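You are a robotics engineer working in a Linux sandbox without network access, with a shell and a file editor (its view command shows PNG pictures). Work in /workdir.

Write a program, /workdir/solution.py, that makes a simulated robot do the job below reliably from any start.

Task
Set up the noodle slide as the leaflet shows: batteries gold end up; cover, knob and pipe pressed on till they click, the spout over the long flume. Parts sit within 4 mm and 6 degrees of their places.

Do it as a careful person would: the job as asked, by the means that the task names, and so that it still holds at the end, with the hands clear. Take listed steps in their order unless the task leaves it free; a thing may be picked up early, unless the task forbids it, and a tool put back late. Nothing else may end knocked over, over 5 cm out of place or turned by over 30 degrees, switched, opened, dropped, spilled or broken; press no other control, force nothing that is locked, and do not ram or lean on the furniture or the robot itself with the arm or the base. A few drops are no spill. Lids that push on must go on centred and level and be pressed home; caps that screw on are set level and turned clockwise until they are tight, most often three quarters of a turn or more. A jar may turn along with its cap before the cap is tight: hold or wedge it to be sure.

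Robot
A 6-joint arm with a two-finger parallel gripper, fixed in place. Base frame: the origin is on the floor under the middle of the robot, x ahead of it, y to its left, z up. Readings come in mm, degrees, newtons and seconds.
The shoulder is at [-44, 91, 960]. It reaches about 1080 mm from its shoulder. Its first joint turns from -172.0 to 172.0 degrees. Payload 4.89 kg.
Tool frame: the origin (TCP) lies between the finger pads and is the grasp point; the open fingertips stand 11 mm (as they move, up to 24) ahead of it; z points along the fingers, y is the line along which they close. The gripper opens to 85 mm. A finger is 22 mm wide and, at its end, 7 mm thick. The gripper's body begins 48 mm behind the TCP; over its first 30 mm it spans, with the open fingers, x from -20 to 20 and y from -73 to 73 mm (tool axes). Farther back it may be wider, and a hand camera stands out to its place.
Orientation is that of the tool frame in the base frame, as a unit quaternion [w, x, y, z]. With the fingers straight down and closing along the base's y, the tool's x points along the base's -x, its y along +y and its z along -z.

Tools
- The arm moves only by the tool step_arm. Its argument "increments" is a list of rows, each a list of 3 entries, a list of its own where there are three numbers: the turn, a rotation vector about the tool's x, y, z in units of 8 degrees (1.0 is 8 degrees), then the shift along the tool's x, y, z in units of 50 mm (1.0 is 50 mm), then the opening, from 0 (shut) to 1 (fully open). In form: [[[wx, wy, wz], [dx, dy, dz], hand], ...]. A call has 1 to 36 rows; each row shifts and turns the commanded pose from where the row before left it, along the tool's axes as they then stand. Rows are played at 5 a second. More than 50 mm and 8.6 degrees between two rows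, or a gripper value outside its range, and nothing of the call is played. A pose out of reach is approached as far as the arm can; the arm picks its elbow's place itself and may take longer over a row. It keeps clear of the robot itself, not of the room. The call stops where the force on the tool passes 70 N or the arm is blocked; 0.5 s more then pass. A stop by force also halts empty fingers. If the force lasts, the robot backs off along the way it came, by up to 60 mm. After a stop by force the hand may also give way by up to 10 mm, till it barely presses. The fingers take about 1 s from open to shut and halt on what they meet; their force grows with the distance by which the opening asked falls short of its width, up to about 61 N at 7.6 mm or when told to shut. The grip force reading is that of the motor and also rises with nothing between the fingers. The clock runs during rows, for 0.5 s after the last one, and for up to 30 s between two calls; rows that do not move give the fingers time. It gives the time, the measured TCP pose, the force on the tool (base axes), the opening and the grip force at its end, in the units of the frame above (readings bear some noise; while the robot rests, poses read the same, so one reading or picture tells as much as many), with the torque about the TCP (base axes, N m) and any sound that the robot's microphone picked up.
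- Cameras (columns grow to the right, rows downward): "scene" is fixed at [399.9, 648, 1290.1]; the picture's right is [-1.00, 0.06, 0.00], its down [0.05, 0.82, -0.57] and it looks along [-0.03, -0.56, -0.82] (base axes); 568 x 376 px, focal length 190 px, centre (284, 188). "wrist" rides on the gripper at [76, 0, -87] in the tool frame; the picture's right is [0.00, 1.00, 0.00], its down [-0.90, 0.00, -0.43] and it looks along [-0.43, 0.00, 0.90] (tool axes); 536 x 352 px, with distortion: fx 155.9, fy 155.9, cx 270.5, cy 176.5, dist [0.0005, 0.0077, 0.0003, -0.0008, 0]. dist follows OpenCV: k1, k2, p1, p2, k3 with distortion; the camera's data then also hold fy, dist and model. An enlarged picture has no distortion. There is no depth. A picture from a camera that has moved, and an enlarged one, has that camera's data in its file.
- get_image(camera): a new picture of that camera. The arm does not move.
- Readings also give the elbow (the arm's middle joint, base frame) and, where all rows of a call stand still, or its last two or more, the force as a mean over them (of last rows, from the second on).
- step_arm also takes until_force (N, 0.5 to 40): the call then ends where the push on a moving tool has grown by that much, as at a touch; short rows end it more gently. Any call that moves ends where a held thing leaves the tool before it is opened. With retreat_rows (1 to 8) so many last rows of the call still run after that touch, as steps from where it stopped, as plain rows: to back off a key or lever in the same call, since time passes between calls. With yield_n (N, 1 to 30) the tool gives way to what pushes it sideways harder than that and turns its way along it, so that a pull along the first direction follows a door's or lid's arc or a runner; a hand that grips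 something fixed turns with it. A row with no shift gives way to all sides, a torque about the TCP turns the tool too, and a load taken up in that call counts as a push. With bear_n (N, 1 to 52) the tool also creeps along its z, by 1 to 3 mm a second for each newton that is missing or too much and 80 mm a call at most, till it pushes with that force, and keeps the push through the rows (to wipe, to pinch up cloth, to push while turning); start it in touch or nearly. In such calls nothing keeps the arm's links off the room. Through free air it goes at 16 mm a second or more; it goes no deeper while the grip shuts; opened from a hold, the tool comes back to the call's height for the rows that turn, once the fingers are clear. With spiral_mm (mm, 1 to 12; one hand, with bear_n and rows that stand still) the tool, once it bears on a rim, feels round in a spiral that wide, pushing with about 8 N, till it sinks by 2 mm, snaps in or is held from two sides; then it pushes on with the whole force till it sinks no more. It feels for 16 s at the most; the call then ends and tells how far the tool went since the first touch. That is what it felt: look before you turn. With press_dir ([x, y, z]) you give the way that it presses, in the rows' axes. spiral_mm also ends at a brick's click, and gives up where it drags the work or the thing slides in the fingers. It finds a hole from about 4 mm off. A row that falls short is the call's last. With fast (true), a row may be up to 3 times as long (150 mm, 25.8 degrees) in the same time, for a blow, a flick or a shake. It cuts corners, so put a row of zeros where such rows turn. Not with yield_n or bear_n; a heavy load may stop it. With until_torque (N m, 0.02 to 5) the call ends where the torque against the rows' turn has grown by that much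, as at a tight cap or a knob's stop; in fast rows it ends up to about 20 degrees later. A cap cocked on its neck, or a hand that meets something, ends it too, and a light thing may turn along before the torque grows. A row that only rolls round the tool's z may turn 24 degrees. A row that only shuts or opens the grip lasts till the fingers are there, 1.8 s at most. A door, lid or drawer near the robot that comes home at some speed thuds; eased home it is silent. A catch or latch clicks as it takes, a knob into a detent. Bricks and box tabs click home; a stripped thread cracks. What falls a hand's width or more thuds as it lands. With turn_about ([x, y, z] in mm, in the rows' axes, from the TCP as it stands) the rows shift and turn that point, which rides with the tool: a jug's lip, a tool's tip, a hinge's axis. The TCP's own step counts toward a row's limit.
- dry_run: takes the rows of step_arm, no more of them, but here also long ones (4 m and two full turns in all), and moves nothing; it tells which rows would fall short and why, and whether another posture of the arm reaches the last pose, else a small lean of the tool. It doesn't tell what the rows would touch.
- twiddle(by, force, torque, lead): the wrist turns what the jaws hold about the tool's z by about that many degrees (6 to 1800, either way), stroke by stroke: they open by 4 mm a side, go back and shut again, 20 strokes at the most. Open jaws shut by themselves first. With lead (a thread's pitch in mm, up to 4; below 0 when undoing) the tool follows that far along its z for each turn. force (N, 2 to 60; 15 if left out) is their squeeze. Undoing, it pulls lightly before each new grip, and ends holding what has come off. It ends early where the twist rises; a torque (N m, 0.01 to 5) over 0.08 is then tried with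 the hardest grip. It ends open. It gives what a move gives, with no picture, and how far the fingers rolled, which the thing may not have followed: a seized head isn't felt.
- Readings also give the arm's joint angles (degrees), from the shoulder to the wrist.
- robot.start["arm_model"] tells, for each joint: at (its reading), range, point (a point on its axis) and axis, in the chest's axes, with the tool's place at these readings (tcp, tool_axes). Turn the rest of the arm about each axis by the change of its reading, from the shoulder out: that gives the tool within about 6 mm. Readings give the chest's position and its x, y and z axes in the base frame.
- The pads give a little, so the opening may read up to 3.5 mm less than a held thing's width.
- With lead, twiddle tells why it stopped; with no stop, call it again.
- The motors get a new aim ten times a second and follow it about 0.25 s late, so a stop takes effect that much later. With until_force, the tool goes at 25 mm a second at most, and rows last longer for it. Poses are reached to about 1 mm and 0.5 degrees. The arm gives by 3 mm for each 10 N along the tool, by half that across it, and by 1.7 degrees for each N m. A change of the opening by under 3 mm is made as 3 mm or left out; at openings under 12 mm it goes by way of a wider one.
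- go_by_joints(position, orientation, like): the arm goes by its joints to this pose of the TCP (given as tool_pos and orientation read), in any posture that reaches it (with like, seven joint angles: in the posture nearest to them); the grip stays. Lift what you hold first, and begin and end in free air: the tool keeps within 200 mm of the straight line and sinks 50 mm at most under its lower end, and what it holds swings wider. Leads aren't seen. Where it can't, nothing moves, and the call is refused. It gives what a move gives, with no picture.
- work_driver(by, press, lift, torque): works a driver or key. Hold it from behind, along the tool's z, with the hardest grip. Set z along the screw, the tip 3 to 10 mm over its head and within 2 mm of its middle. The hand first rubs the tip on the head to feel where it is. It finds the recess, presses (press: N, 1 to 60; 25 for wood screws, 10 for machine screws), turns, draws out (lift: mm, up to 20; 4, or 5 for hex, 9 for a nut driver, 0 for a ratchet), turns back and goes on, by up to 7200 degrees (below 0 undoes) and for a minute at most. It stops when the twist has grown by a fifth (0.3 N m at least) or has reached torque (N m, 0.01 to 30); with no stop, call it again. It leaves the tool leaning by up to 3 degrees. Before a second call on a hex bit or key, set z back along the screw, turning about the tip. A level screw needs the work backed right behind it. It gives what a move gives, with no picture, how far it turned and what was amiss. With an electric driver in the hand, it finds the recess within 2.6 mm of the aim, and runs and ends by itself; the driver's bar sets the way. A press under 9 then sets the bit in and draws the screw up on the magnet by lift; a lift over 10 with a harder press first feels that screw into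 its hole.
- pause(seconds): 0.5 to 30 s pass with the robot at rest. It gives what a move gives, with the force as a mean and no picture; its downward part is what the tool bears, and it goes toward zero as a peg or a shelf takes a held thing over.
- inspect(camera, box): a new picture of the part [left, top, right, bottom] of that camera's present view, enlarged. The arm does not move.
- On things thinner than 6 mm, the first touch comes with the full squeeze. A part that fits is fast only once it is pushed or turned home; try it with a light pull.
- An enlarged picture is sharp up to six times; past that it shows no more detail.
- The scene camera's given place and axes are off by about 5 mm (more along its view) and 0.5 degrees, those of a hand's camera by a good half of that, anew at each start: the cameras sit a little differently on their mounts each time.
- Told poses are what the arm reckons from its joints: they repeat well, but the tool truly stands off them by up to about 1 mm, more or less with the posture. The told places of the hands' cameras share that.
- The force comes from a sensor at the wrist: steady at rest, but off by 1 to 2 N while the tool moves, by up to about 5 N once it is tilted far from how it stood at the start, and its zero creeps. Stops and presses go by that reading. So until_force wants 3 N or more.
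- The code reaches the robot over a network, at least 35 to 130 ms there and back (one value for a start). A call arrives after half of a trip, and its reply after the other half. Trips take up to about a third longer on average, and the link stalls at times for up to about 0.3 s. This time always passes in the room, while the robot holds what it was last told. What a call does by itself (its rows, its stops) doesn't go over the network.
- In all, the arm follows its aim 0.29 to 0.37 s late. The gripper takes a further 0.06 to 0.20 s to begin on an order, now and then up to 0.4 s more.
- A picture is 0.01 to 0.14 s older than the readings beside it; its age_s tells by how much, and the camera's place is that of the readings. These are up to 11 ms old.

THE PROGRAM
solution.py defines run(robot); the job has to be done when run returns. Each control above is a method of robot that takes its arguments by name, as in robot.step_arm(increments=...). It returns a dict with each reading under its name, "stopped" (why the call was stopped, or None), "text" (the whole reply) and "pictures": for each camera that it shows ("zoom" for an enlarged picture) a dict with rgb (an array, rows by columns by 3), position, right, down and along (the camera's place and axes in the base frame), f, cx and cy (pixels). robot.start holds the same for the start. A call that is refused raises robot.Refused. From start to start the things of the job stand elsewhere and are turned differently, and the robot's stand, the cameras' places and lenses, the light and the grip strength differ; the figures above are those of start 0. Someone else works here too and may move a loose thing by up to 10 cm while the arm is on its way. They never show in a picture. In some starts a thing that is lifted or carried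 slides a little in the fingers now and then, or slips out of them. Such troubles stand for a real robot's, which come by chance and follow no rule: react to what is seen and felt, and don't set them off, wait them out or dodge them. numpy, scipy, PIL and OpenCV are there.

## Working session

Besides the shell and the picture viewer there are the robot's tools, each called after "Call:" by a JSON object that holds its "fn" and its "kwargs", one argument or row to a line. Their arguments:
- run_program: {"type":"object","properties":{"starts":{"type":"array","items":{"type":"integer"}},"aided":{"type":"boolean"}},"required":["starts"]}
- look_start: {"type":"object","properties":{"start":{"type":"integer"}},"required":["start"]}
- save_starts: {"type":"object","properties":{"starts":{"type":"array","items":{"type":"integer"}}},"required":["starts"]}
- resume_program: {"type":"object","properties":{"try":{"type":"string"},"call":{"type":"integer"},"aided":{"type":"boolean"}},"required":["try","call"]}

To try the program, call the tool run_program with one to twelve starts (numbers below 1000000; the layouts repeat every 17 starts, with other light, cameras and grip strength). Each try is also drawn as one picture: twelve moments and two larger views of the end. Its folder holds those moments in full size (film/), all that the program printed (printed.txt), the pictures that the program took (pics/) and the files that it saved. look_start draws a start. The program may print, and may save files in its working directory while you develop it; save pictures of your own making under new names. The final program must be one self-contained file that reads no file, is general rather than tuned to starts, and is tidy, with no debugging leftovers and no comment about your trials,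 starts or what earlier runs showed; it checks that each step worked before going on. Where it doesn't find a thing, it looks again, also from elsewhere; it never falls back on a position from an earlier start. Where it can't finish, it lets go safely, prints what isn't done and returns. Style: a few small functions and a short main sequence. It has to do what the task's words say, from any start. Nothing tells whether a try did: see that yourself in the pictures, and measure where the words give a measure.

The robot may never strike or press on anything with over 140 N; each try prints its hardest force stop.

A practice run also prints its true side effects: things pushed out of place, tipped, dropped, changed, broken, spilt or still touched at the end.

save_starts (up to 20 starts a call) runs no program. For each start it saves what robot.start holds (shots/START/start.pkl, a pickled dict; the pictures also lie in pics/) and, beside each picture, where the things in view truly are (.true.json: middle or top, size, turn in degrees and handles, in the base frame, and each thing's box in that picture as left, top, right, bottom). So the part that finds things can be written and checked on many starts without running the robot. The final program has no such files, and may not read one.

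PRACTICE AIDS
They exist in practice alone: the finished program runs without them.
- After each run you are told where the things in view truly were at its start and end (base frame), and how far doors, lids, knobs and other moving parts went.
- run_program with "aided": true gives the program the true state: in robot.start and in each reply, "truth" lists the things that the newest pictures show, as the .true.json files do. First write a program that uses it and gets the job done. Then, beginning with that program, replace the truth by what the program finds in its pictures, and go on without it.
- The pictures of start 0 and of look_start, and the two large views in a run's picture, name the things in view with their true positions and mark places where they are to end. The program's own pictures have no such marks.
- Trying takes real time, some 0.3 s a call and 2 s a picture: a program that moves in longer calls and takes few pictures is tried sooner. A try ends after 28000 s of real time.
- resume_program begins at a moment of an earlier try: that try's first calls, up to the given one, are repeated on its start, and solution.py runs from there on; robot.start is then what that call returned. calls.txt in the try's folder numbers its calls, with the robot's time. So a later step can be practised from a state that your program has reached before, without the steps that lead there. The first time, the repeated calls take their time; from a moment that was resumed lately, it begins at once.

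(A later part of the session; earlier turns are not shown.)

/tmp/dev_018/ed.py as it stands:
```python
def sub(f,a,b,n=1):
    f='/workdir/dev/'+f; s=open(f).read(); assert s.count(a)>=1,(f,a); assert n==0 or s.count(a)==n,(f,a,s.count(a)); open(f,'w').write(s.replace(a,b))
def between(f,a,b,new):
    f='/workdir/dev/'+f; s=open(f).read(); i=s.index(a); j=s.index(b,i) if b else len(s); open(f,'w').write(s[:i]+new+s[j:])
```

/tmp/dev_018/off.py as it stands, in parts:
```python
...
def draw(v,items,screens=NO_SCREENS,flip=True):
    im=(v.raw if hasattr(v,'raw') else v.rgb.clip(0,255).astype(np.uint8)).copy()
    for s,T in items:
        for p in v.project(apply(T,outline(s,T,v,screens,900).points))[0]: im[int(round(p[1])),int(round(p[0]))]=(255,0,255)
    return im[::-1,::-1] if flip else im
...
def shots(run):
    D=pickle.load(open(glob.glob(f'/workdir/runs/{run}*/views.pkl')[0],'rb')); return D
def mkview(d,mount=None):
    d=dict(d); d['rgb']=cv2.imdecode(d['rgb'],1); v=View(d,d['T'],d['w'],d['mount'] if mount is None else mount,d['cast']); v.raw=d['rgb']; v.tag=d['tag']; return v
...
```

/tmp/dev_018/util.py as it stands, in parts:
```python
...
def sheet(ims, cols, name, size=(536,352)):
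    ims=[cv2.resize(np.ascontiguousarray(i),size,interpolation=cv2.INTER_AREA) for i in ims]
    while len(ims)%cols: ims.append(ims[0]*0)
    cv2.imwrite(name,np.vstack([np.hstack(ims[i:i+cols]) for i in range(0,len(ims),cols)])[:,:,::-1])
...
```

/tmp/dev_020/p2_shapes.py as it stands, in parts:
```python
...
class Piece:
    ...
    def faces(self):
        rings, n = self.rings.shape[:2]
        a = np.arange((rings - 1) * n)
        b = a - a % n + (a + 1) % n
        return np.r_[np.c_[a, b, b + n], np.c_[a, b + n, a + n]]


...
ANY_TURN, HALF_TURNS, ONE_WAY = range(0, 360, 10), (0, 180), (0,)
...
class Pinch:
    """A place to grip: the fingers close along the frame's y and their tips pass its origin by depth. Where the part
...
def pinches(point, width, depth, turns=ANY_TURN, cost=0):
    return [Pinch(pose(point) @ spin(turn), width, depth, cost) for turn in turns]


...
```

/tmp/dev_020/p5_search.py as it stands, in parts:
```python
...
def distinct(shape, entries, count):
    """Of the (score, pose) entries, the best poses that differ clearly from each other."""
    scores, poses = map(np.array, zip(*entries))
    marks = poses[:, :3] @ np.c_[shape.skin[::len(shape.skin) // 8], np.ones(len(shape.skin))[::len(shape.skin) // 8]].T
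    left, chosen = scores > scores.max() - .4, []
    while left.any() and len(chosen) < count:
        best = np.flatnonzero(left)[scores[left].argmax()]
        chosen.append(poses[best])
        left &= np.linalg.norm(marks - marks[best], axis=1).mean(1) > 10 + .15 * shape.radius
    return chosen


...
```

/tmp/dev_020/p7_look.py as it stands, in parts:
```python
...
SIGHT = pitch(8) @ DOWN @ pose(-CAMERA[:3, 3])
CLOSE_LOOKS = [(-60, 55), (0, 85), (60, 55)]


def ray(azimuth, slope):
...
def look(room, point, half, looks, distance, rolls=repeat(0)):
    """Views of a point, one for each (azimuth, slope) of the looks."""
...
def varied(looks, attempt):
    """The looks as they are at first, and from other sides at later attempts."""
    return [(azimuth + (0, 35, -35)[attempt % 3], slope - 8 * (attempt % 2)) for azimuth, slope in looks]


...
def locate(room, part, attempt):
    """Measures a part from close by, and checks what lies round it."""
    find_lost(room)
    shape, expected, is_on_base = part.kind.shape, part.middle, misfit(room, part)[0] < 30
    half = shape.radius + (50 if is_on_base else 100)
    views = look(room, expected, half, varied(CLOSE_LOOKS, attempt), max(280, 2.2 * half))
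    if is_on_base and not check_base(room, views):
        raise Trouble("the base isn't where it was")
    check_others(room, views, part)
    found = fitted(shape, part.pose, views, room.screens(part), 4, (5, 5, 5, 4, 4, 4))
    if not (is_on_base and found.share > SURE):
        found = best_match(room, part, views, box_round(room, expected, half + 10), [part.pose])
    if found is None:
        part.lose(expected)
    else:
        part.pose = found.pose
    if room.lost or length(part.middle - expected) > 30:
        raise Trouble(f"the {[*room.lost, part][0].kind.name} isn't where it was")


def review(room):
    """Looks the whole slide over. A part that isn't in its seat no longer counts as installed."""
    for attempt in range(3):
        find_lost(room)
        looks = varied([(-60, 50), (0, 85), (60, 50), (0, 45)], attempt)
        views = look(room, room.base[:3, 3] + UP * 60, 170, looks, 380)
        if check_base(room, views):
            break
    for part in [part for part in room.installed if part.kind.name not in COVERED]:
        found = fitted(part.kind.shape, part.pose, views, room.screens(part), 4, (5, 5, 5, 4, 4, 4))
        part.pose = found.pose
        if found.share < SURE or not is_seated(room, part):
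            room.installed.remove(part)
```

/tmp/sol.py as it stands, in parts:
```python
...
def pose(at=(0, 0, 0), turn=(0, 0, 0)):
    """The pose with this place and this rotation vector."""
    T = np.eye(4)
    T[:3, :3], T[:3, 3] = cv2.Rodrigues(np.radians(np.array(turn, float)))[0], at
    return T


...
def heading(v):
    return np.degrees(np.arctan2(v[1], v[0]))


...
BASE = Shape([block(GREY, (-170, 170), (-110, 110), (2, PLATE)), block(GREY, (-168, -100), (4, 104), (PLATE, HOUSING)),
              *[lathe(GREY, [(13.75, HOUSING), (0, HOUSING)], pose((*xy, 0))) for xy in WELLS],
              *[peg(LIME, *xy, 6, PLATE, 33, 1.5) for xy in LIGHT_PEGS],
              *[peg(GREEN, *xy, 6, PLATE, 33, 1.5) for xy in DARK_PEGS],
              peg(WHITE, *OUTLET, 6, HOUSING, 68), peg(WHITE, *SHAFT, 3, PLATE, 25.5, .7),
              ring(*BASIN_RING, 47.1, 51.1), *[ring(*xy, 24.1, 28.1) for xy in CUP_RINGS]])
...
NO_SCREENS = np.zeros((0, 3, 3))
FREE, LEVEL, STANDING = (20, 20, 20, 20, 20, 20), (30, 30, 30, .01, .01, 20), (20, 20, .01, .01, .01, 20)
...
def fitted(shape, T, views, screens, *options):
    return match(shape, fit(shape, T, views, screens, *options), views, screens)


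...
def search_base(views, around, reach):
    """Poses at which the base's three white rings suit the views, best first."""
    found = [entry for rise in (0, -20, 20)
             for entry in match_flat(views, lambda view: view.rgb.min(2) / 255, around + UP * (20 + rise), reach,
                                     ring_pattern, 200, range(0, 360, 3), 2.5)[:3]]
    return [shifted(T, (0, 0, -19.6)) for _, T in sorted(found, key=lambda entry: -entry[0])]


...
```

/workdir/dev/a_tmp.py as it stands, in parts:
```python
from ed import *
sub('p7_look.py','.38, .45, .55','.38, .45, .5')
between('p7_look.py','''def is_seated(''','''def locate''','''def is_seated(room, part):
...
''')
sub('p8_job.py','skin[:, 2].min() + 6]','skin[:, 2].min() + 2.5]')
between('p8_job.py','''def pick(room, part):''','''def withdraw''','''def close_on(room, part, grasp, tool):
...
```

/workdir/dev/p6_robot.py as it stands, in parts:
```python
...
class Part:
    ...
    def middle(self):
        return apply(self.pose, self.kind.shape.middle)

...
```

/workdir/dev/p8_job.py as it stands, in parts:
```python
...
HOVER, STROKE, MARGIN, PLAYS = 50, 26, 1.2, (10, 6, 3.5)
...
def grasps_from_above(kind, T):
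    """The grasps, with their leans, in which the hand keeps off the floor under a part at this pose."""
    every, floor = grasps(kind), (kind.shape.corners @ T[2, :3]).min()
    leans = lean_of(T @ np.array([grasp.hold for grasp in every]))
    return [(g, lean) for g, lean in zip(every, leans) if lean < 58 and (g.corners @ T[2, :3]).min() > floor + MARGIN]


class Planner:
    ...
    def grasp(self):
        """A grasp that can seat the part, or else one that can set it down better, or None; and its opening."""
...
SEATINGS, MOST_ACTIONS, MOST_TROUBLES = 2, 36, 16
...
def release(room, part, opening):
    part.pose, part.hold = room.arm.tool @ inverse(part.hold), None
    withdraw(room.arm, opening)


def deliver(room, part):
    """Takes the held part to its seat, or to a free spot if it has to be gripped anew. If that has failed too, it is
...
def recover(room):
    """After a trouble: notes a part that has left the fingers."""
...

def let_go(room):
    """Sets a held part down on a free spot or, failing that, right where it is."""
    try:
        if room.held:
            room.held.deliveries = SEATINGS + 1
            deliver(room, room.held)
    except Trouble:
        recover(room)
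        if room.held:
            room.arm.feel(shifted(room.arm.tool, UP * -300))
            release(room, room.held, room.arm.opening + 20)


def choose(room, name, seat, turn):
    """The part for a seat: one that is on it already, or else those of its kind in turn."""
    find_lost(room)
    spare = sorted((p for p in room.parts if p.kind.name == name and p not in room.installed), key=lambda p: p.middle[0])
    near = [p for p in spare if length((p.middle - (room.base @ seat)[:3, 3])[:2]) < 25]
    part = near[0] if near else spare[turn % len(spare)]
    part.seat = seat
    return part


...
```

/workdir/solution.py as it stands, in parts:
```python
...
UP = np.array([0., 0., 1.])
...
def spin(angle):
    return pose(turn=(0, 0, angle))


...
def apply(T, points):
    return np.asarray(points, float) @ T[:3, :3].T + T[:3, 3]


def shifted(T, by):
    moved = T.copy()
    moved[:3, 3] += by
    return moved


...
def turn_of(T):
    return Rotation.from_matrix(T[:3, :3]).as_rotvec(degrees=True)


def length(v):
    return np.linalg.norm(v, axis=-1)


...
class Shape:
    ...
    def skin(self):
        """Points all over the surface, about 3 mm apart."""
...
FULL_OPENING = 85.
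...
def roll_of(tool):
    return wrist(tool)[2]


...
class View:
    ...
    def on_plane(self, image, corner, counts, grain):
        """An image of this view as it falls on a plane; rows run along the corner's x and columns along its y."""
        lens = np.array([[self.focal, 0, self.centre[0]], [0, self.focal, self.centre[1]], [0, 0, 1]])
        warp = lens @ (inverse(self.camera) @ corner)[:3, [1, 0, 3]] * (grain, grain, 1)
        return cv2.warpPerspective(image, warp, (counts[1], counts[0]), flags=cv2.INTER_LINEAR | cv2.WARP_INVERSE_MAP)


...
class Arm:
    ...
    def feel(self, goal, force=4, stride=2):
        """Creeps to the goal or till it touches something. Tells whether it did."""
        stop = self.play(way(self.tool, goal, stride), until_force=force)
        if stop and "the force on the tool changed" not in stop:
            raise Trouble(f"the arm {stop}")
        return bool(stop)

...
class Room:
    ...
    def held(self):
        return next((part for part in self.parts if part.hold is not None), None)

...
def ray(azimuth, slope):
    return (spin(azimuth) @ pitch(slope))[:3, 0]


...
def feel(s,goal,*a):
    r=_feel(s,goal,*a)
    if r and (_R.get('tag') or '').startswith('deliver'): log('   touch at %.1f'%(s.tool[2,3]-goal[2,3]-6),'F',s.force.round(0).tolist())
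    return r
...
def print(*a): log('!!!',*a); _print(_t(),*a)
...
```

```bash
cd /workdir/dev && python3 - <<'E'
from ed import *
sub('p7_look.py','''CLOSE_LOOKS = [(-60, 55), (0, 85), (60, 55)]
''','''CLOSE_LOOKS = [(-60, 55), (0, 85), (60, 55)]
SEAT_LOOKS = [*CLOSE_LOOKS, (0, 45)]
''')
sub('p7_look.py','''    views = look(room, expected, half, varied(CLOSE_LOOKS, attempt), max(280, 2.2 * half))
''','''    looks = varied(SEAT_LOOKS if is_on_base else CLOSE_LOOKS, attempt)
    views = look(room, expected, half, looks, max(280, 2.2 * half))
''')
sub('p7_look.py','''        looks = varied([(-60, 50), (0, 85), (60, 50), (0, 45)], attempt)
        views = look(room, room.base[:3, 3] + UP * 60, 170, looks, 380)
''','''        views = look(room, room.base[:3, 3] + UP * 60, 170, varied(SEAT_LOOKS, attempt), 380)
''')
sub('p5_search.py','''    marks = poses[:, :3] @ np.c_[shape.skin[::len(shape.skin) // 8], np.ones(len(shape.skin))[::len(shape.skin) // 8]].T
''','''    marks = np.array([apply(T, shape.skin[::len(shape.skin) // 8]) for T in poses])
''')
sub('p5_search.py','''left &= np.linalg.norm(marks - marks[best], axis=1).mean(1) > 10''','''left &= length(marks - marks[best]).mean(1) > 10''')
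between('p8_job.py','def let_go(room):','def choose(','''def let_go(room):
    """Sets a held part down on a free spot or, failing that, right where it is."""
    with suppress(Trouble):
        if room.held:
            room.held.deliveries = SEATINGS + 1
            deliver(room, room.held)
    with suppress(Trouble):
        recover(room)
        if room.held:
            room.arm.feel(shifted(room.arm.tool, UP * -300))
            release(room, room.held, room.arm.opening + 20)


''')
E
cd /workdir && sh dev/mk.sh final && python3 - <<'E'
import ast,re,collections
s=open('/workdir/solution.py').read(); t=ast.parse(s)
for i,l in enumerate(s.split('\n'),1):
    if len(l)>120: print(i,len(l),l.strip())
words=collections.Counter(re.findall(r'\w+',s))
for n in ast.walk(t):
    names=[]
    if isinstance(n,(ast.FunctionDef,ast.ClassDef)): names=[n.name]
    elif isinstance(n,ast.Name) and isinstance(n.ctx,ast.Store): names=[n.id]
    elif isinstance(n,ast.alias): names=[n.asname or n.name]
    elif isinstance(n,ast.Attribute) and isinstance(n.ctx,ast.Store): names=[n.attr]
    for x in names:
        if words[x]<2: print('unused',x)
for f in ast.walk(t):
    if isinstance(f,ast.FunctionDef):
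        st={n.id for n in ast.walk(f) if isinstance(n,ast.Name) and isinstance(n.ctx,ast.Store)}|{a.arg for a in f.args.args}
        ld={n.id for n in ast.walk(f) if isinstance(n,ast.Name) and isinstance(n.ctx,ast.Load)}
        if st-ld-{'_','self'}: print('local',f.name,st-ld-{'_'})
        if f.end_lineno-f.lineno>24: print('long',f.name,f.end_lineno-f.lineno)
print(re.findall(r'.*(?:open\(|pickle|truth|start \d|trial|debug).*',s))
E
```

```text
1742 solution.py
157 124 outer, inner = (np.r_[[(-r - .5, 0)], np.c_[-np.cos(a) * r, -7.4 - np.sin(a) * r], [(r + .5, 0)]] for r in (18.8, 15.8))
316 122 [Pinch(spin(turn) @ p.frame, 3, 12) for turn in ANY_TURN for p in pinches((0, 58.5, 40), 3, 12, HALF_TURNS)], 4),
706 122 seen = sum(view.on_plane(np.dstack([image_of(view) * view.free, view.free]), corner, counts, grain) for view in views)
864 121 rows = [[(turn_of(step) / 8).tolist(), (step[:3, 3] / 50).tolist(), self.asked / FULL_OPENING] for step in steps]
997 125 return np.vstack([apply(T, shape.corners)[shape.faces[np.isin(shape.face_colours, colours)]] for shape, T in things])
1355 123 options.append((.3 * (10 - play) + max(0, 7 - gap) ** 2 / 6 + (roll_of(tool) / 130) ** 2, opening))
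1396 123 for grasp, lean in grasps_from_above(self.part.kind, goal) if grasp.squeezed.slant <= 60 and lean <= 55]
1486 122 return [ray(azimuth, 0) * STROKE for azimuth in sorted(gains, key=gains.get, reverse=True) if gains[azimuth] > .3]
1683 121 spare = sorted((p for p in room.parts if p.kind.name == name and p not in room.installed), key=lambda p: p.middle[0])
[]
```

```bash
cd /workdir/dev && python3 - <<'E'
from ed import *
sub('p2_shapes.py','''    outer, inner = (np.r_[[(-r - .5, 0)], np.c_[-np.cos(a) * r, -7.4 - np.sin(a) * r], [(r + .5, 0)]] for r in (18.8, 15.8))
''','''    outer, inner = (np.r_[[(-r - .5, 0)], np.c_[-np.cos(a) * r, -7.4 - np.sin(a) * r], [(r + .5, 0)]]
                    for r in (18.8, 15.8))
''')
sub('p2_shapes.py','''         [Pinch(spin(turn) @ p.frame, 3, 12) for turn in ANY_TURN for p in pinches((0, 58.5, 40), 3, 12, HALF_TURNS)], 4),
''','''         [p for turn in ANY_TURN for p in pinches(apply(spin(turn), (0, 58.5, 40)), 3, 12, (turn, turn + 180))], 4),
''')
sub('p5_search.py','''    seen = sum(view.on_plane(np.dstack([image_of(view) * view.free, view.free]), corner, counts, grain) for view in views)
''','''    seen = sum(view.on_plane(np.dstack([image_of(view) * view.free, view.free]), corner, counts, grain)
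               for view in views)
''')
sub('p6_robot.py','''        rows = [[(turn_of(step) / 8).tolist(), (step[:3, 3] / 50).tolist(), self.asked / FULL_OPENING] for step in steps]
''','''        hand = self.asked / FULL_OPENING
        rows = [[(turn_of(step) / 8).tolist(), (step[:3, 3] / 50).tolist(), hand] for step in steps]
''')
sub('p6_robot.py','''        return np.vstack([apply(T, shape.corners)[shape.faces[np.isin(shape.face_colours, colours)]] for shape, T in things])
''','''        return np.vstack([apply(T, shape.corners)[shape.faces[np.isin(shape.face_colours, colours)]]
                          for shape, T in things])
''')
sub('p8_job.py','''                        options.append((.3 * (10 - play) + max(0, 7 - gap) ** 2 / 6 + (roll_of(tool) / 130) ** 2, opening))
''','''                        cost = .3 * (10 - play) + max(0, 7 - gap) ** 2 / 6 + (roll_of(tool) / 130) ** 2
                        options.append((cost, opening))
''')
sub('p8_job.py','''                   for grasp, lean in grasps_from_above(self.part.kind, goal) if grasp.squeezed.slant <= 60 and lean <= 55]
''','''                   for grasp, lean in grasps_from_above(self.part.kind, goal)
                   if grasp.squeezed.slant <= 60 and lean <= 55]
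''')
sub('p8_job.py','''        return [ray(azimuth, 0) * STROKE for azimuth in sorted(gains, key=gains.get, reverse=True) if gains[azimuth] > .3]
''','''        best_first = sorted(gains, key=gains.get, reverse=True)
        return [ray(azimuth, 0) * STROKE for azimuth in best_first if gains[azimuth] > .3]
''')
sub('p8_job.py','''    spare = sorted((p for p in room.parts if p.kind.name == name and p not in room.installed), key=lambda p: p.middle[0])
''','''    spare = [p for p in room.parts if p.kind.name == name and p not in room.installed]
    spare.sort(key=lambda p: p.middle[0])
''')
E
export OMP_NUM_THREADS=1; cat > /tmp/a.py <<'E'
import glob,numpy as np
def mod(d):
    g={}; exec(''.join(open(f).read() for f in sorted(glob.glob(d+'/p[0-9]_*.py'))),g); return g
a,b=mod('/tmp/dev_020'),mod('/workdir/dev')
for k in a['KINDS']:
    A,B=a['KINDS'][k],b['KINDS'][k]
    print(k,np.allclose([p.frame for p in A.pinches],[p.frame for p in B.pinches]),np.allclose(A.shape.corners,B.shape.corners),end='; ')
rng=np.random.default_rng(0); E=[(rng.random(),a['pose'](rng.normal(0,40,3),rng.normal(0,60,3))) for _ in range(3000)]
print(np.allclose(a['distinct'](a['PIPE'],E,8),b['distinct'](b['PIPE'],E,8)))
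E
python3 /tmp/a.py; cd /workdir && sh dev/mk.sh final && awk 'length>120' solution.py | wc -l; sh dev/mk.sh
```

```text
basin True True; strainer True True; long flume True True; short flume True True; pipe True True; tall pillar True True; short pillar True True; battery True True; cup True True; knob True True; cover True True; True
1750 solution.py
0
1832 solution.py
```

Call:
{"fn": "run_program", "kwargs": {
  "starts": [84,85,87,88,90,91,92,93,96,98,99,154]
}}

```text
start 84: the program ran to its end; ended at 1190 s after 518 calls; force stops 0; side effects: none; picture: runs/022_start84/film.png
truly, at the start (base frame, mm): noodle slide base middle [631.0, 256.0, 776.0], turned -90.0 degrees; pump battery middle [470.0, 206.0, 767.0], turned -15.0 degrees; dipping cup middle [752.0, 19.0, 765.0], turned -90.0 degrees; tall pillar middle [757.0, 479.0, 800.0], turned -90.0 degrees; short pillar middle [633.0, 478.0, 771.0], turned -90.0 degrees; pump battery middle [508.0, -30.0, 767.0], turned -90.0 degrees; dipping cup middle [662.0, 18.0, 765.0], turned -90.0 degrees; tall pillar middle [695.0, 478.0, 800.0], turned -90.0 degrees; short pillar middle [584.0, 456.0, 771.0], turned 137.0 degrees; noodle basin middle [725.0, -108.0, 766.0], turned -90.0 degrees; noodle strainer middle [588.0, -112.0, 760.0], turned -90.0 degrees; short flume middle [650.0, 575.0, 770.0], turned 170.0 degrees; long flume middle [654.0, 700.0, 769.0], turned -25.0 degrees; battery cover middle [580.0, 16.0, 755.0], turned -90.0 degrees; flow knob middle [481.0, 98.0, 751.0], turned 118.0 degrees; spout pipe middle [504.0, 495.0, 817.0], turned 90.0 degrees
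truly, at the end (base frame, mm): noodle slide base middle [631.0, 256.0, 776.0], turned -90.0 degrees; dipping cup middle [561.0, 124.0, 781.0], turned -115.0 degrees; tall pillar middle [706.0, 212.0, 816.0], turned -105.0 degrees; short pillar middle [694.0, 148.0, 787.0], turned -60.0 degrees; dipping cup middle [559.0, 195.0, 781.0], turned -51.0 degrees; tall pillar middle [706.0, 317.0, 816.0], turned -92.0 degrees; short pillar middle [652.0, 210.0, 787.0], turned 129.0 degrees; noodle basin middle [587.0, 295.0, 782.0], turned -41.0 degrees; noodle strainer middle [586.0, 296.0, 802.0], turned -40.0 degrees; short flume middle [666.0, 190.0, 834.0], turned 124.0 degrees; long flume middle [706.0, 251.0, 893.0], turned -90.0 degrees; battery cover middle [656.0, 390.0, 811.0], turned -90.0 degrees; flow knob middle [632.0, 116.0, 767.0], turned 122.0 degrees; spout pipe middle [709.0, 384.0, 873.0], turned -87.0 degrees; pastry board middle [631.0, 256.0, 736.0], turned -90.0 degrees
1190 The noodle slide is set up.
cpu 242, 184 pictures

start 85: the program ran to its end; ended at 1236 s after 548 calls; force stops 0; side effects: none; picture: runs/022_start85/film.png
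truly, at the start (base frame, mm): noodle slide base middle [685.0, 300.0, 776.0], turned -90.0 degrees; pump battery middle [523.0, 303.0, 767.0], turned 169.0 degrees; dipping cup middle [805.0, 62.0, 765.0], turned -90.0 degrees; tall pillar middle [813.0, 522.0, 800.0], turned -90.0 degrees; short pillar middle [708.0, 520.0, 771.0], turned 0.0 degrees; pump battery middle [560.0, 15.0, 767.0], turned -90.0 degrees; dipping cup middle [704.0, 38.0, 765.0], turned -173.0 degrees; tall pillar middle [751.0, 522.0, 800.0], turned -90.0 degrees; short pillar middle [529.0, 415.0, 771.0], turned -179.0 degrees; noodle basin middle [831.0, -65.0, 766.0], turned 158.0 degrees; noodle strainer middle [640.0, -68.0, 760.0], turned -90.0 degrees; short flume middle [672.0, 618.0, 770.0], turned -180.0 degrees; long flume middle [639.0, 756.0, 766.0], turned 49.0 degrees; battery cover middle [526.0, 193.0, 755.0], turned 9.0 degrees; flow knob middle [530.0, 85.0, 751.0], turned 157.0 degrees; spout pipe middle [610.0, 516.0, 755.0], turned 92.0 degrees
truly, at the end (base frame, mm): noodle slide base middle [684.0, 301.0, 776.0], turned -90.0 degrees; dipping cup middle [612.0, 169.0, 781.0], turned -41.0 degrees; tall pillar middle [758.0, 256.0, 816.0], turned -107.0 degrees; short pillar middle [745.0, 192.0, 787.0], turned -2.0 degrees; dipping cup middle [612.0, 241.0, 781.0], turned -127.0 degrees; tall pillar middle [759.0, 361.0, 816.0], turned -96.0 degrees; short pillar middle [704.0, 255.0, 787.0], turned 161.0 degrees; noodle basin middle [639.0, 340.0, 782.0], turned -169.0 degrees; noodle strainer middle [640.0, 341.0, 802.0], turned -54.0 degrees; short flume middle [717.0, 234.0, 834.0], turned 123.0 degrees; long flume middle [759.0, 294.0, 893.0], turned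 -90.0 degrees; battery cover middle [711.0, 435.0, 811.0], turned -90.0 degrees; flow knob middle [683.0, 161.0, 767.0], turned 161.0 degrees; spout pipe middle [762.0, 428.0, 873.0], turned -91.0 degrees; pastry board middle [685.0, 300.0, 736.0], turned -90.0 degrees
1236 The noodle slide is set up.
cpu 241, 189 pictures

start 87: the program ran to its end; ended at 1336 s after 583 calls; force stops 0; side effects: none; picture: runs/022_start87/film.png
truly, at the start (base frame, mm): noodle slide base middle [635.0, 200.0, 776.0], turned -90.0 degrees; pump battery middle [499.0, -56.0, 767.0], turned 152.0 degrees; dipping cup middle [841.0, -91.0, 753.0], turned 113.0 degrees; tall pillar middle [763.0, 422.0, 800.0], turned -90.0 degrees; short pillar middle [639.0, 422.0, 771.0], turned -90.0 degrees; pump battery middle [474.0, 80.0, 767.0], turned 99.0 degrees; dipping cup middle [656.0, -34.0, 765.0], turned 56.0 degrees; tall pillar middle [701.0, 422.0, 800.0], turned -90.0 degrees; short pillar middle [602.0, 421.0, 771.0], turned 94.0 degrees; noodle basin middle [727.0, -165.0, 766.0], turned -90.0 degrees; noodle strainer middle [506.0, -172.0, 760.0], turned -40.0 degrees; short flume middle [622.0, 518.0, 770.0], turned 180.0 degrees; long flume middle [633.0, 595.0, 772.0], turned 180.0 degrees; battery cover middle [583.0, -40.0, 755.0], turned -90.0 degrees; flow knob middle [496.0, 128.0, 751.0], turned -173.0 degrees; spout pipe middle [491.0, 339.0, 750.0], turned -53.0 degrees
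truly, at the end (base frame, mm): noodle slide base middle [635.0, 200.0, 776.0], turned -90.0 degrees; dipping cup middle [563.0, 69.0, 781.0], turned 97.0 degrees; tall pillar middle [710.0, 155.0, 816.0], turned -110.0 degrees; short pillar middle [698.0, 91.0, 787.0], turned -63.0 degrees; dipping cup middle [564.0, 140.0, 781.0], turned 115.0 degrees; tall pillar middle [710.0, 260.0, 816.0], turned -106.0 degrees; short pillar middle [656.0, 154.0, 787.0], turned 83.0 degrees; noodle basin middle [591.0, 239.0, 782.0], turned -50.0 degrees; noodle strainer middle [591.0, 240.0, 802.0], turned 2.0 degrees; short flume middle [669.0, 133.0, 834.0], turned 123.0 degrees; long flume middle [710.0, 193.0, 893.0], turned -90.0 degrees; battery cover middle [661.0, 334.0, 811.0], turned -90.0 degrees; flow knob middle [635.0, 60.0, 767.0], turned 177.0 degrees; spout pipe middle [713.0, 327.0, 873.0], turned -90.0 degrees; pastry board middle [635.0, 200.0, 736.0], turned -90.0 degrees
 192 battery: the battery has moved
 204 battery: the battery isn't where it was
1239 cup: the arm stopped in row 5: the held thing left the tool; the commanded pose is now the measured one
1335 The noodle slide is set up.
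cpu 258, 203 pictures

start 88: the program ran to its end; ended at 1213 s after 550 calls; force stops 0; side effects: none; picture: runs/022_start88/film.png
truly, at the start (base frame, mm): noodle slide base middle [531.0, 197.0, 776.0], turned -90.0 degrees; pump battery middle [407.0, -29.0, 767.0], turned -90.0 degrees; dipping cup middle [634.0, -24.0, 765.0], turned -97.0 degrees; tall pillar middle [658.0, 420.0, 800.0], turned -90.0 degrees; short pillar middle [465.0, 402.0, 771.0], turned 156.0 degrees; pump battery middle [383.0, 32.0, 767.0], turned 62.0 degrees; dipping cup middle [562.0, -41.0, 765.0], turned -90.0 degrees; tall pillar middle [596.0, 419.0, 800.0], turned -90.0 degrees; short pillar middle [392.0, 115.0, 771.0], turned 34.0 degrees; noodle basin middle [686.0, -159.0, 766.0], turned -163.0 degrees; noodle strainer middle [488.0, -171.0, 760.0], turned -90.0 degrees; short flume middle [517.0, 515.0, 770.0], turned -180.0 degrees; long flume middle [476.0, 633.0, 769.0], turned -23.0 degrees; battery cover middle [480.0, -43.0, 755.0], turned -90.0 degrees; flow knob middle [377.0, -134.0, 751.0], turned -152.0 degrees; spout pipe middle [362.0, 195.0, 751.0], turned 155.0 degrees
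truly, at the end (base frame, mm): noodle slide base middle [531.0, 197.0, 776.0], turned -90.0 degrees; dipping cup middle [461.0, 65.0, 781.0], turned -109.0 degrees; tall pillar middle [607.0, 152.0, 816.0], turned -121.0 degrees; short pillar middle [594.0, 89.0, 787.0], turned 114.0 degrees; dipping cup middle [460.0, 137.0, 781.0], turned -44.0 degrees; tall pillar middle [606.0, 258.0, 816.0], turned -104.0 degrees; short pillar middle [553.0, 151.0, 787.0], turned 37.0 degrees; noodle basin middle [486.0, 237.0, 782.0], turned -121.0 degrees; noodle strainer middle [487.0, 236.0, 802.0], turned -42.0 degrees; short flume middle [566.0, 131.0, 834.0], turned 124.0 degrees; long flume middle [606.0, 191.0, 893.0], turned -90.0 degrees; battery cover middle [557.0, 331.0, 811.0], turned -89.0 degrees; flow knob middle [532.0, 57.0, 767.0], turned -117.0 degrees; spout pipe middle [609.0, 325.0, 873.0], turned -89.0 degrees; pastry board middle [531.0, 197.0, 736.0], turned -90.0 degrees
1213 The noodle slide is set up.
cpu 237, 189 pictures

start 90: the program ran to its end; ended at 1342 s after 582 calls; force stops 0; side effects: none; picture: runs/022_start90/film.png
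truly, at the start (base frame, mm): noodle slide base middle [635.0, 250.0, 776.0], turned -90.0 degrees; pump battery middle [486.0, 40.0, 767.0], turned 43.0 degrees; dipping cup middle [775.0, -7.0, 765.0], turned -179.0 degrees; tall pillar middle [763.0, 472.0, 800.0], turned -90.0 degrees; short pillar middle [537.0, 451.0, 771.0], turned 164.0 degrees; pump battery middle [579.0, 42.0, 767.0], turned 145.0 degrees; dipping cup middle [685.0, 27.0, 765.0], turned -161.0 degrees; tall pillar middle [701.0, 472.0, 800.0], turned -90.0 degrees; short pillar middle [577.0, 472.0, 771.0], turned -90.0 degrees; noodle basin middle [727.0, -115.0, 766.0], turned -90.0 degrees; noodle strainer middle [560.0, -84.0, 760.0], turned 0.0 degrees; short flume middle [588.0, 571.0, 770.0], turned 15.0 degrees; long flume middle [610.0, 701.0, 769.0], turned -154.0 degrees; battery cover middle [458.0, 137.0, 752.0], turned 39.0 degrees; flow knob middle [456.0, -87.0, 743.0], turned -83.0 degrees; spout pipe middle [452.0, 435.0, 749.0], turned 148.0 degrees
truly, at the end (base frame, mm): noodle slide base middle [635.0, 250.0, 776.0], turned -90.0 degrees; dipping cup middle [563.0, 119.0, 781.0], turned -125.0 degrees; tall pillar middle [710.0, 205.0, 816.0], turned -106.0 degrees; short pillar middle [656.0, 204.0, 787.0], turned 143.0 degrees; dipping cup middle [564.0, 191.0, 781.0], turned -143.0 degrees; tall pillar middle [710.0, 310.0, 816.0], turned -92.0 degrees; short pillar middle [697.0, 142.0, 787.0], turned -124.0 degrees; noodle basin middle [591.0, 290.0, 782.0], turned -59.0 degrees; noodle strainer middle [591.0, 289.0, 802.0], turned 49.0 degrees; short flume middle [670.0, 183.0, 834.0], turned 123.0 degrees; long flume middle [710.0, 244.0, 893.0],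 turned -90.0 degrees; battery cover middle [661.0, 384.0, 811.0], turned 90.0 degrees; flow knob middle [635.0, 110.0, 767.0], turned -177.0 degrees; spout pipe middle [713.0, 377.0, 873.0], turned -90.0 degrees; pastry board middle [635.0, 250.0, 736.0], turned -90.0 degrees
1342 The noodle slide is set up.
cpu 281, 200 pictures

start 91: the program ran to its end; ended at 1288 s after 566 calls; force stops 0; side effects: none; picture: runs/022_start91/film.png
truly, at the start (base frame, mm): noodle slide base middle [585.0, 100.0, 776.0], turned -90.0 degrees; pump battery middle [437.0, 139.0, 767.0], turned -48.0 degrees; dipping cup middle [792.0, -193.0, 753.0], turned 79.0 degrees; tall pillar middle [713.0, 322.0, 800.0], turned -90.0 degrees; short pillar middle [598.0, 339.0, 771.0], turned -132.0 degrees; pump battery middle [426.0, -165.0, 767.0], turned 84.0 degrees; dipping cup middle [615.0, -138.0, 765.0], turned -90.0 degrees; tall pillar middle [651.0, 322.0, 800.0], turned -90.0 degrees; short pillar middle [446.0, 275.0, 771.0], turned 111.0 degrees; noodle basin middle [677.0, -265.0, 766.0], turned -90.0 degrees; noodle strainer middle [540.0, -268.0, 760.0], turned -90.0 degrees; short flume middle [572.0, 418.0, 770.0], turned 180.0 degrees; long flume middle [543.0, 501.0, 772.0], turned 4.0 degrees; battery cover middle [536.0, -169.0, 755.0], turned 9.0 degrees; flow knob middle [435.0, -257.0, 751.0], turned 93.0 degrees; spout pipe middle [444.0, 394.0, 755.0], turned -25.0 degrees
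truly, at the end (base frame, mm): noodle slide base middle [585.0, 100.0, 776.0], turned -90.0 degrees; dipping cup middle [513.0, -31.0, 781.0], turned 60.0 degrees; tall pillar middle [660.0, 55.0, 816.0], turned -117.0 degrees; short pillar middle [647.0, -8.0, 787.0], turned -121.0 degrees; dipping cup middle [514.0, 40.0, 781.0], turned -37.0 degrees; tall pillar middle [660.0, 160.0, 816.0], turned -106.0 degrees; short pillar middle [606.0, 54.0, 787.0], turned 87.0 degrees; noodle basin middle [541.0, 140.0, 782.0], turned -51.0 degrees; noodle strainer middle [541.0, 140.0, 802.0], turned -53.0 degrees; short flume middle [620.0, 34.0, 834.0], turned 124.0 degrees; long flume middle [660.0, 94.0, 893.0], turned -90.0 degrees; battery cover middle [611.0, 234.0, 811.0], turned 89.0 degrees; flow knob middle [585.0, -40.0, 767.0], turned 127.0 degrees; spout pipe middle [663.0, 227.0, 873.0], turned -90.0 degrees; pastry board middle [585.0, 100.0, 736.0], turned -90.0 degrees
 644 short pillar: the arm stopped in row 6: the held thing left the tool; the commanded pose is now the measured one
1288 The noodle slide is set up.
cpu 254, 196 pictures

start 92: the program ran to its end; ended at 1324 s after 580 calls; force stops 0; side effects: none; picture: runs/022_start92/film.png
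truly, at the start (base frame, mm): noodle slide base middle [531.0, 317.0, 776.0], turned -90.0 degrees; pump battery middle [396.0, 117.0, 767.0], turned -1.0 degrees; dipping cup middle [653.0, 80.0, 765.0], turned -90.0 degrees; tall pillar middle [658.0, 540.0, 800.0], turned -90.0 degrees; short pillar middle [547.0, 520.0, 771.0], turned 139.0 degrees; pump battery middle [382.0, 4.0, 767.0], turned -52.0 degrees; dipping cup middle [563.0, 80.0, 765.0], turned -90.0 degrees; tall pillar middle [596.0, 540.0, 800.0], turned -90.0 degrees; short pillar middle [443.0, 536.0, 771.0], turned 53.0 degrees; noodle basin middle [683.0, -46.0, 766.0], turned -117.0 degrees; noodle strainer middle [489.0, -51.0, 760.0], turned -90.0 degrees; short flume middle [596.0, 609.0, 770.0], turned -172.0 degrees; long flume middle [527.0, 716.0, 772.0], turned 3.0 degrees; battery cover middle [463.0, 76.0, 755.0], turned -74.0 degrees; flow knob middle [374.0, 173.0, 751.0], turned 52.0 degrees; spout pipe middle [366.0, 502.0, 752.0], turned 112.0 degrees
truly, at the end (base frame, mm): noodle slide base middle [530.0, 318.0, 776.0], turned -90.0 degrees; dipping cup middle [457.0, 186.0, 781.0], turned -37.0 degrees; tall pillar middle [605.0, 272.0, 816.0], turned -119.0 degrees; short pillar middle [592.0, 209.0, 787.0], turned 82.0 degrees; dipping cup middle [459.0, 258.0, 781.0], turned -43.0 degrees; tall pillar middle [605.0, 378.0, 816.0], turned -107.0 degrees; short pillar middle [551.0, 271.0, 787.0], turned 1.0 degrees; noodle basin middle [486.0, 357.0, 782.0], turned -75.0 degrees; noodle strainer middle [486.0, 356.0, 802.0], turned -30.0 degrees; short flume middle [564.0, 251.0, 834.0], turned 124.0 degrees; long flume middle [605.0, 312.0, 893.0], turned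 -90.0 degrees; battery cover middle [556.0, 452.0, 811.0], turned 90.0 degrees; flow knob middle [530.0, 178.0, 767.0], turned 56.0 degrees; spout pipe middle [608.0, 445.0, 873.0], turned -89.0 degrees; pastry board middle [531.0, 317.0, 736.0], turned -90.0 degrees
1234 cup: the arm stopped in row 6: the held thing left the tool; the commanded pose is now the measured one
1324 The noodle slide is set up.
cpu 259, 196 pictures

start 93: the program ran to its end; ended at 23 s after 12 calls; force stops 0; side effects: none; picture: runs/022_start93/film.png
truly, at the start (base frame, mm): noodle slide base middle [585.0, 300.0, 776.0], turned -90.0 degrees; pump battery middle [441.0, 96.0, 767.0], turned -104.0 degrees; dipping cup middle [705.0, 62.0, 765.0], turned -90.0 degrees; tall pillar middle [713.0, 522.0, 800.0], turned -90.0 degrees; short pillar middle [440.0, 391.0, 771.0], turned 58.0 degrees; pump battery middle [544.0, 72.0, 767.0], turned 150.0 degrees; dipping cup middle [615.0, 62.0, 765.0], turned -90.0 degrees; tall pillar middle [651.0, 522.0, 800.0], turned -90.0 degrees; short pillar middle [428.0, 264.0, 771.0], turned 73.0 degrees; noodle basin middle [677.0, -65.0, 766.0], turned -90.0 degrees; noodle strainer middle [540.0, -68.0, 760.0], turned -90.0 degrees; short flume middle [572.0, 618.0, 770.0], turned -180.0 degrees; long flume middle [539.0, 717.0, 772.0], turned -168.0 degrees; battery cover middle [401.0, 187.0, 749.0], turned -89.0 degrees; flow knob middle [453.0, -50.0, 751.0], turned -90.0 degrees; spout pipe middle [460.0, 540.0, 817.0], turned 90.0 degrees
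truly, at the end (base frame, mm): noodle slide base middle [585.0, 300.0, 776.0], turned -90.0 degrees; pump battery middle [441.0, 96.0, 767.0], turned -104.0 degrees; dipping cup middle [705.0, 62.0, 765.0], turned -90.0 degrees; tall pillar middle [713.0, 522.0, 800.0], turned -90.0 degrees; short pillar middle [440.0, 391.0, 771.0], turned 58.0 degrees; pump battery middle [544.0, 72.0, 767.0], turned 150.0 degrees; dipping cup middle [615.0, 62.0, 765.0], turned -90.0 degrees; tall pillar middle [651.0, 522.0, 800.0], turned -90.0 degrees; short pillar middle [428.0, 264.0, 771.0], turned 73.0 degrees; noodle basin middle [677.0, -65.0, 766.0], turned -90.0 degrees; noodle strainer middle [540.0, -68.0, 760.0], turned -90.0 degrees; short flume middle [572.0, 618.0, 770.0], turned -180.0 degrees; long flume middle [539.0, 717.0, 772.0], turned -168.0 degrees; battery cover middle [401.0, 187.0, 749.0], turned -89.0 degrees; flow knob middle [453.0, -50.0, 751.0], turned -90.0 degrees; spout pipe middle [460.0, 540.0, 817.0], turned 90.0 degrees
  23 Stopped, as the base isn't to be seen. Not done: battery, battery, cover, knob, basin, strainer, short pillar, short pillar, tall pillar, tall pillar, short flume, long flume, pipe, cup, cup.
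cpu 7, 5 pictures

start 96: the program ran to its end; ended at 1259 s after 552 calls; force stops 0; side effects: none; picture: runs/022_start96/film.png
truly, at the start (base frame, mm): noodle slide base middle [585.0, 200.0, 776.0], turned -90.0 degrees; pump battery middle [435.0, -90.0, 767.0], turned -112.0 degrees; dipping cup middle [697.0, -22.0, 765.0], turned -12.0 degrees; tall pillar middle [713.0, 422.0, 800.0], turned -90.0 degrees; short pillar middle [702.0, 551.0, 771.0], turned -88.0 degrees; pump battery middle [428.0, 150.0, 767.0], turned -87.0 degrees; dipping cup middle [545.0, -52.0, 765.0], turned 53.0 degrees; tall pillar middle [651.0, 422.0, 800.0], turned -90.0 degrees; short pillar middle [527.0, 422.0, 771.0], turned -90.0 degrees; noodle basin middle [694.0, -157.0, 766.0], turned -96.0 degrees; noodle strainer middle [540.0, -168.0, 760.0], turned -90.0 degrees; short flume middle [543.0, 527.0, 770.0], turned -174.0 degrees; long flume middle [585.0, 632.0, 772.0], turned -164.0 degrees; battery cover middle [454.0, -27.0, 755.0], turned -159.0 degrees; flow knob middle [424.0, -144.0, 751.0], turned -145.0 degrees; spout pipe middle [460.0, 440.0, 817.0], turned 90.0 degrees
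truly, at the end (base frame, mm): noodle slide base middle [585.0, 200.0, 776.0], turned -90.0 degrees; dipping cup middle [514.0, 68.0, 781.0], turned -27.0 degrees; tall pillar middle [660.0, 155.0, 816.0], turned -112.0 degrees; short pillar middle [648.0, 92.0, 787.0], turned -123.0 degrees; dipping cup middle [514.0, 140.0, 781.0], turned 103.0 degrees; tall pillar middle [660.0, 261.0, 816.0], turned -110.0 degrees; short pillar middle [606.0, 155.0, 787.0], turned 144.0 degrees; noodle basin middle [541.0, 241.0, 782.0], turned -59.0 degrees; noodle strainer middle [541.0, 239.0, 802.0], turned -40.0 degrees; short flume middle [619.0, 133.0, 834.0], turned 124.0 degrees; long flume middle [660.0, 195.0, 893.0], turned -90.0 degrees; battery cover middle [611.0, 334.0, 811.0], turned -90.0 degrees; flow knob middle [585.0, 60.0, 767.0], turned -101.0 degrees; spout pipe middle [663.0, 328.0, 873.0], turned -89.0 degrees; pastry board middle [585.0, 200.0, 736.0], turned -90.0 degrees; noodle slide leaflet middle [865.0, 200.0, 863.0], turned -90.0 degrees
1259 The noodle slide is set up.
cpu 251, 191 pictures

start 98: the program ran to its end; ended at 1252 s after 550 calls; force stops 0; side effects: none; picture: runs/022_start98/film.png
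truly, at the start (base frame, mm): noodle slide base middle [691.0, 165.0, 776.0], turned -85.0 degrees; pump battery middle [530.0, 31.0, 767.0], turned 169.0 degrees; dipping cup middle [807.0, -91.0, 765.0], turned -90.0 degrees; tall pillar middle [811.0, 369.0, 800.0], turned -90.0 degrees; short pillar middle [557.0, 373.0, 771.0], turned -41.0 degrees; pump battery middle [551.0, -120.0, 767.0], turned -150.0 degrees; dipping cup middle [717.0, -92.0, 765.0], turned -90.0 degrees; tall pillar middle [749.0, 369.0, 800.0], turned -90.0 degrees; short pillar middle [642.0, 372.0, 771.0], turned 28.0 degrees; noodle basin middle [780.0, -218.0, 766.0], turned -90.0 degrees; noodle strainer middle [643.0, -222.0, 760.0], turned -90.0 degrees; short flume middle [778.0, 432.0, 770.0], turned -178.0 degrees; long flume middle [667.0, 604.0, 766.0], turned 52.0 degrees; battery cover middle [635.0, -94.0, 755.0], turned -90.0 degrees; flow knob middle [550.0, -186.0, 751.0], turned 173.0 degrees; spout pipe middle [541.0, 441.0, 752.0], turned 75.0 degrees
truly, at the end (base frame, mm): noodle slide base middle [691.0, 165.0, 776.0], turned -85.0 degrees; dipping cup middle [630.0, 28.0, 781.0], turned -106.0 degrees; tall pillar middle [769.0, 126.0, 816.0], turned -102.0 degrees; short pillar middle [715.0, 121.0, 787.0], turned -72.0 degrees; dipping cup middle [625.0, 100.0, 781.0], turned -31.0 degrees; tall pillar middle [761.0, 231.0, 816.0], turned -103.0 degrees; short pillar middle [762.0, 62.0, 787.0], turned 10.0 degrees; noodle basin middle [644.0, 201.0, 782.0], turned -50.0 degrees; noodle strainer middle [644.0, 200.0, 802.0], turned -51.0 degrees; short flume middle [730.0, 102.0, 834.0], turned 128.0 degrees; long flume middle [767.0, 165.0, 893.0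], turned -85.0 degrees; battery cover middle [706.0, 301.0, 811.0], turned -85.0 degrees; flow knob middle [702.0, 26.0, 767.0], turned -168.0 degrees; spout pipe middle [758.0, 298.0, 873.0], turned -85.0 degrees; pastry board middle [685.0, 146.0, 736.0], turned -90.0 degrees
1252 The noodle slide is set up.
cpu 241, 189 pictures

start 99: the program ran to its end; ended at 1234 s after 554 calls; force stops 0; side effects: none; picture: runs/022_start99/film.png
truly, at the start (base frame, mm): noodle slide base middle [585.0, 200.0, 776.0], turned -90.0 degrees; pump battery middle [485.0, 0.0, 767.0], turned -31.0 degrees; dipping cup middle [769.0, -54.0, 759.0], turned -174.0 degrees; tall pillar middle [713.0, 422.0, 800.0], turned -90.0 degrees; short pillar middle [433.0, 555.0, 771.0], turned -140.0 degrees; pump battery middle [460.0, -85.0, 767.0], turned -90.0 degrees; dipping cup middle [577.0, -41.0, 765.0], turned 24.0 degrees; tall pillar middle [651.0, 422.0, 800.0], turned -90.0 degrees; short pillar middle [428.0, 333.0, 771.0], turned 90.0 degrees; noodle basin middle [677.0, -165.0, 766.0], turned -90.0 degrees; noodle strainer middle [540.0, -168.0, 760.0], turned -90.0 degrees; short flume middle [572.0, 518.0, 770.0], turned -180.0 degrees; long flume middle [575.0, 608.0, 772.0], turned 2.0 degrees; battery cover middle [413.0, 86.0, 753.0], turned -41.0 degrees; flow knob middle [435.0, 159.0, 751.0], turned -131.0 degrees; spout pipe middle [429.0, 420.0, 736.0], turned 48.0 degrees
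truly, at the end (base frame, mm): noodle slide base middle [585.0, 200.0, 776.0], turned -90.0 degrees; dipping cup middle [514.0, 68.0, 781.0], turned 98.0 degrees; tall pillar middle [660.0, 155.0, 816.0], turned -113.0 degrees; short pillar middle [647.0, 92.0, 787.0], turned -180.0 degrees; dipping cup middle [513.0, 139.0, 781.0], turned 77.0 degrees; tall pillar middle [660.0, 261.0, 816.0], turned -104.0 degrees; short pillar middle [606.0, 154.0, 787.0], turned 61.0 degrees; noodle basin middle [541.0, 240.0, 782.0], turned -46.0 degrees; noodle strainer middle [541.0, 239.0, 802.0], turned -49.0 degrees; short flume middle [620.0, 134.0, 834.0], turned 124.0 degrees; long flume middle [659.0, 195.0, 893.0], turned -90.0 degrees; battery cover middle [611.0, 334.0, 811.0], turned -90.0 degrees; flow knob middle [585.0, 60.0, 767.0], turned -143.0 degrees; spout pipe middle [663.0, 327.0, 873.0], turned -90.0 degrees; pastry board middle [585.0, 200.0, 736.0], turned -90.0 degrees; noodle slide leaflet middle [865.0, 200.0, 863.0], turned -90.0 degrees
 912 pipe: the pipe isn't where it was
1234 The noodle slide is set up.
cpu 244, 192 pictures

start 154: the program ran to its end; ended at 1654 s after 694 calls; force stops 0; side effects: none; picture: runs/022_start154/film.png
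truly, at the start (base frame, mm): noodle slide base middle [635.0, 300.0, 776.0], turned -90.0 degrees; pump battery middle [503.0, 87.0, 767.0], turned 160.0 degrees; dipping cup middle [755.0, 62.0, 765.0], turned -90.0 degrees; tall pillar middle [763.0, 522.0, 800.0], turned -90.0 degrees; short pillar middle [476.0, 458.0, 771.0], turned -162.0 degrees; pump battery middle [481.0, -17.0, 767.0], turned 57.0 degrees; dipping cup middle [665.0, 62.0, 765.0], turned -90.0 degrees; tall pillar middle [701.0, 522.0, 800.0], turned -90.0 degrees; short pillar middle [577.0, 522.0, 771.0], turned -90.0 degrees; noodle basin middle [760.0, -74.0, 766.0], turned -92.0 degrees; noodle strainer middle [590.0, -68.0, 760.0], turned -90.0 degrees; short flume middle [622.0, 618.0, 770.0], turned 180.0 degrees; long flume middle [741.0, 714.0, 772.0], turned -23.0 degrees; battery cover middle [585.0, 40.0, 755.0], turned 164.0 degrees; flow knob middle [454.0, -85.0, 743.0], turned -78.0 degrees; spout pipe middle [518.0, 528.0, 750.0], turned -82.0 degrees
truly, at the end (base frame, mm): noodle slide base middle [635.0, 300.0, 776.0], turned -90.0 degrees; dipping cup middle [564.0, 168.0, 781.0], turned -38.0 degrees; tall pillar middle [710.0, 255.0, 816.0], turned -107.0 degrees; short pillar middle [656.0, 254.0, 787.0], turned 172.0 degrees; dipping cup middle [563.0, 240.0, 781.0], turned -45.0 degrees; tall pillar middle [710.0, 360.0, 816.0], turned -99.0 degrees; short pillar middle [698.0, 192.0, 787.0], turned -161.0 degrees; noodle basin middle [590.0, 340.0, 782.0], turned -50.0 degrees; noodle strainer middle [591.0, 340.0, 802.0], turned -51.0 degrees; short flume middle [670.0, 234.0, 834.0], turned 124.0 degrees; long flume middle [711.0, 294.0, 893.0],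 turned -90.0 degrees; battery cover middle [661.0, 434.0, 811.0], turned -90.0 degrees; flow knob middle [635.0, 160.0, 767.0], turned 49.0 degrees; spout pipe middle [713.0, 427.0, 873.0], turned -90.0 degrees; pastry board middle [635.0, 300.0, 736.0], turned -90.0 degrees
 144 battery: the fingers missed the battery
 156 battery: the battery isn't where it was
 254 battery: the arm stopped in row 36: the held thing left the tool; the commanded pose is now the measured one
1505 cup: the arm stopped in row 5: the held thing left the tool; the commanded pose is now the measured one
1654 The noodle slide is set up.
cpu 338, 236 pictures
```

```bash
cd /workdir/dev && export OMP_NUM_THREADS=1 && cat > /tmp/a.py <<'E'
exec(open('/workdir/dev/off.py').read())
D=shots('022_start93'); ims=[]
TR=pose((585,300,742))@spin(-90)
for d,(a,b) in zip(D,[(600, 200), (600, -100), (600, 450), (750, 200), (480, 200)]):
    v=mkview(d); around=np.array([a,b,745.]); S=search_base([v],around,350)
    F=[fitted(BASE,T,[v],NO_SCREENS,8,LEVEL) for T in S]; best=max(F,key=lambda f:f.worth); t=fitted(BASE,TR,[v],NO_SCREENS,8,LEVEL)
    print(d['cast'].round(2),'best',best.pose[:3,3].round(),'%.0f'%heading(best.pose[:3,0]),'share %.2f edges %.2f colour %.2f'%(best.share,best.on_edges,best.in_colour),'| true',t.pose[:3,3].round(),'share %.2f edges %.2f colour %.2f'%(t.share,t.on_edges,t.in_colour))
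    ims.append(np.ascontiguousarray(draw(v,[(BASE,best.pose)])))
sheet(ims[:4],2,'/workdir/v.png',(536,352))
E
python3 /tmp/a.py
```

```text
[1. 1. 1.] best [578. 299. 748.] -90 share 0.00 edges 0.53 colour 0.05 | true [578. 299. 749.] share 0.00 edges 0.53 colour 0.05
[1. 1. 1.] best [434. 109. 744.] 90 share 0.00 edges 0.22 colour 0.03 | true [578. 300. 746.] share 0.00 edges 0.46 colour 0.03
[1. 1. 1.] best [580. 299. 750.] -90 share 0.00 edges 0.46 colour 0.03 | true [580. 298. 750.] share 0.00 edges 0.46 colour 0.03
[1. 1. 1.] best [528. -69. 770.] 86 share 0.00 edges 0.20 colour 0.03 | true [578. 298. 748.] share 0.00 edges 0.50 colour 0.04
[1. 1. 1.] best [579. 300. 747.] -90 share 0.00 edges 0.43 colour 0.03 | true [579. 300. 748.] share 0.00 edges 0.43 colour 0.03
```

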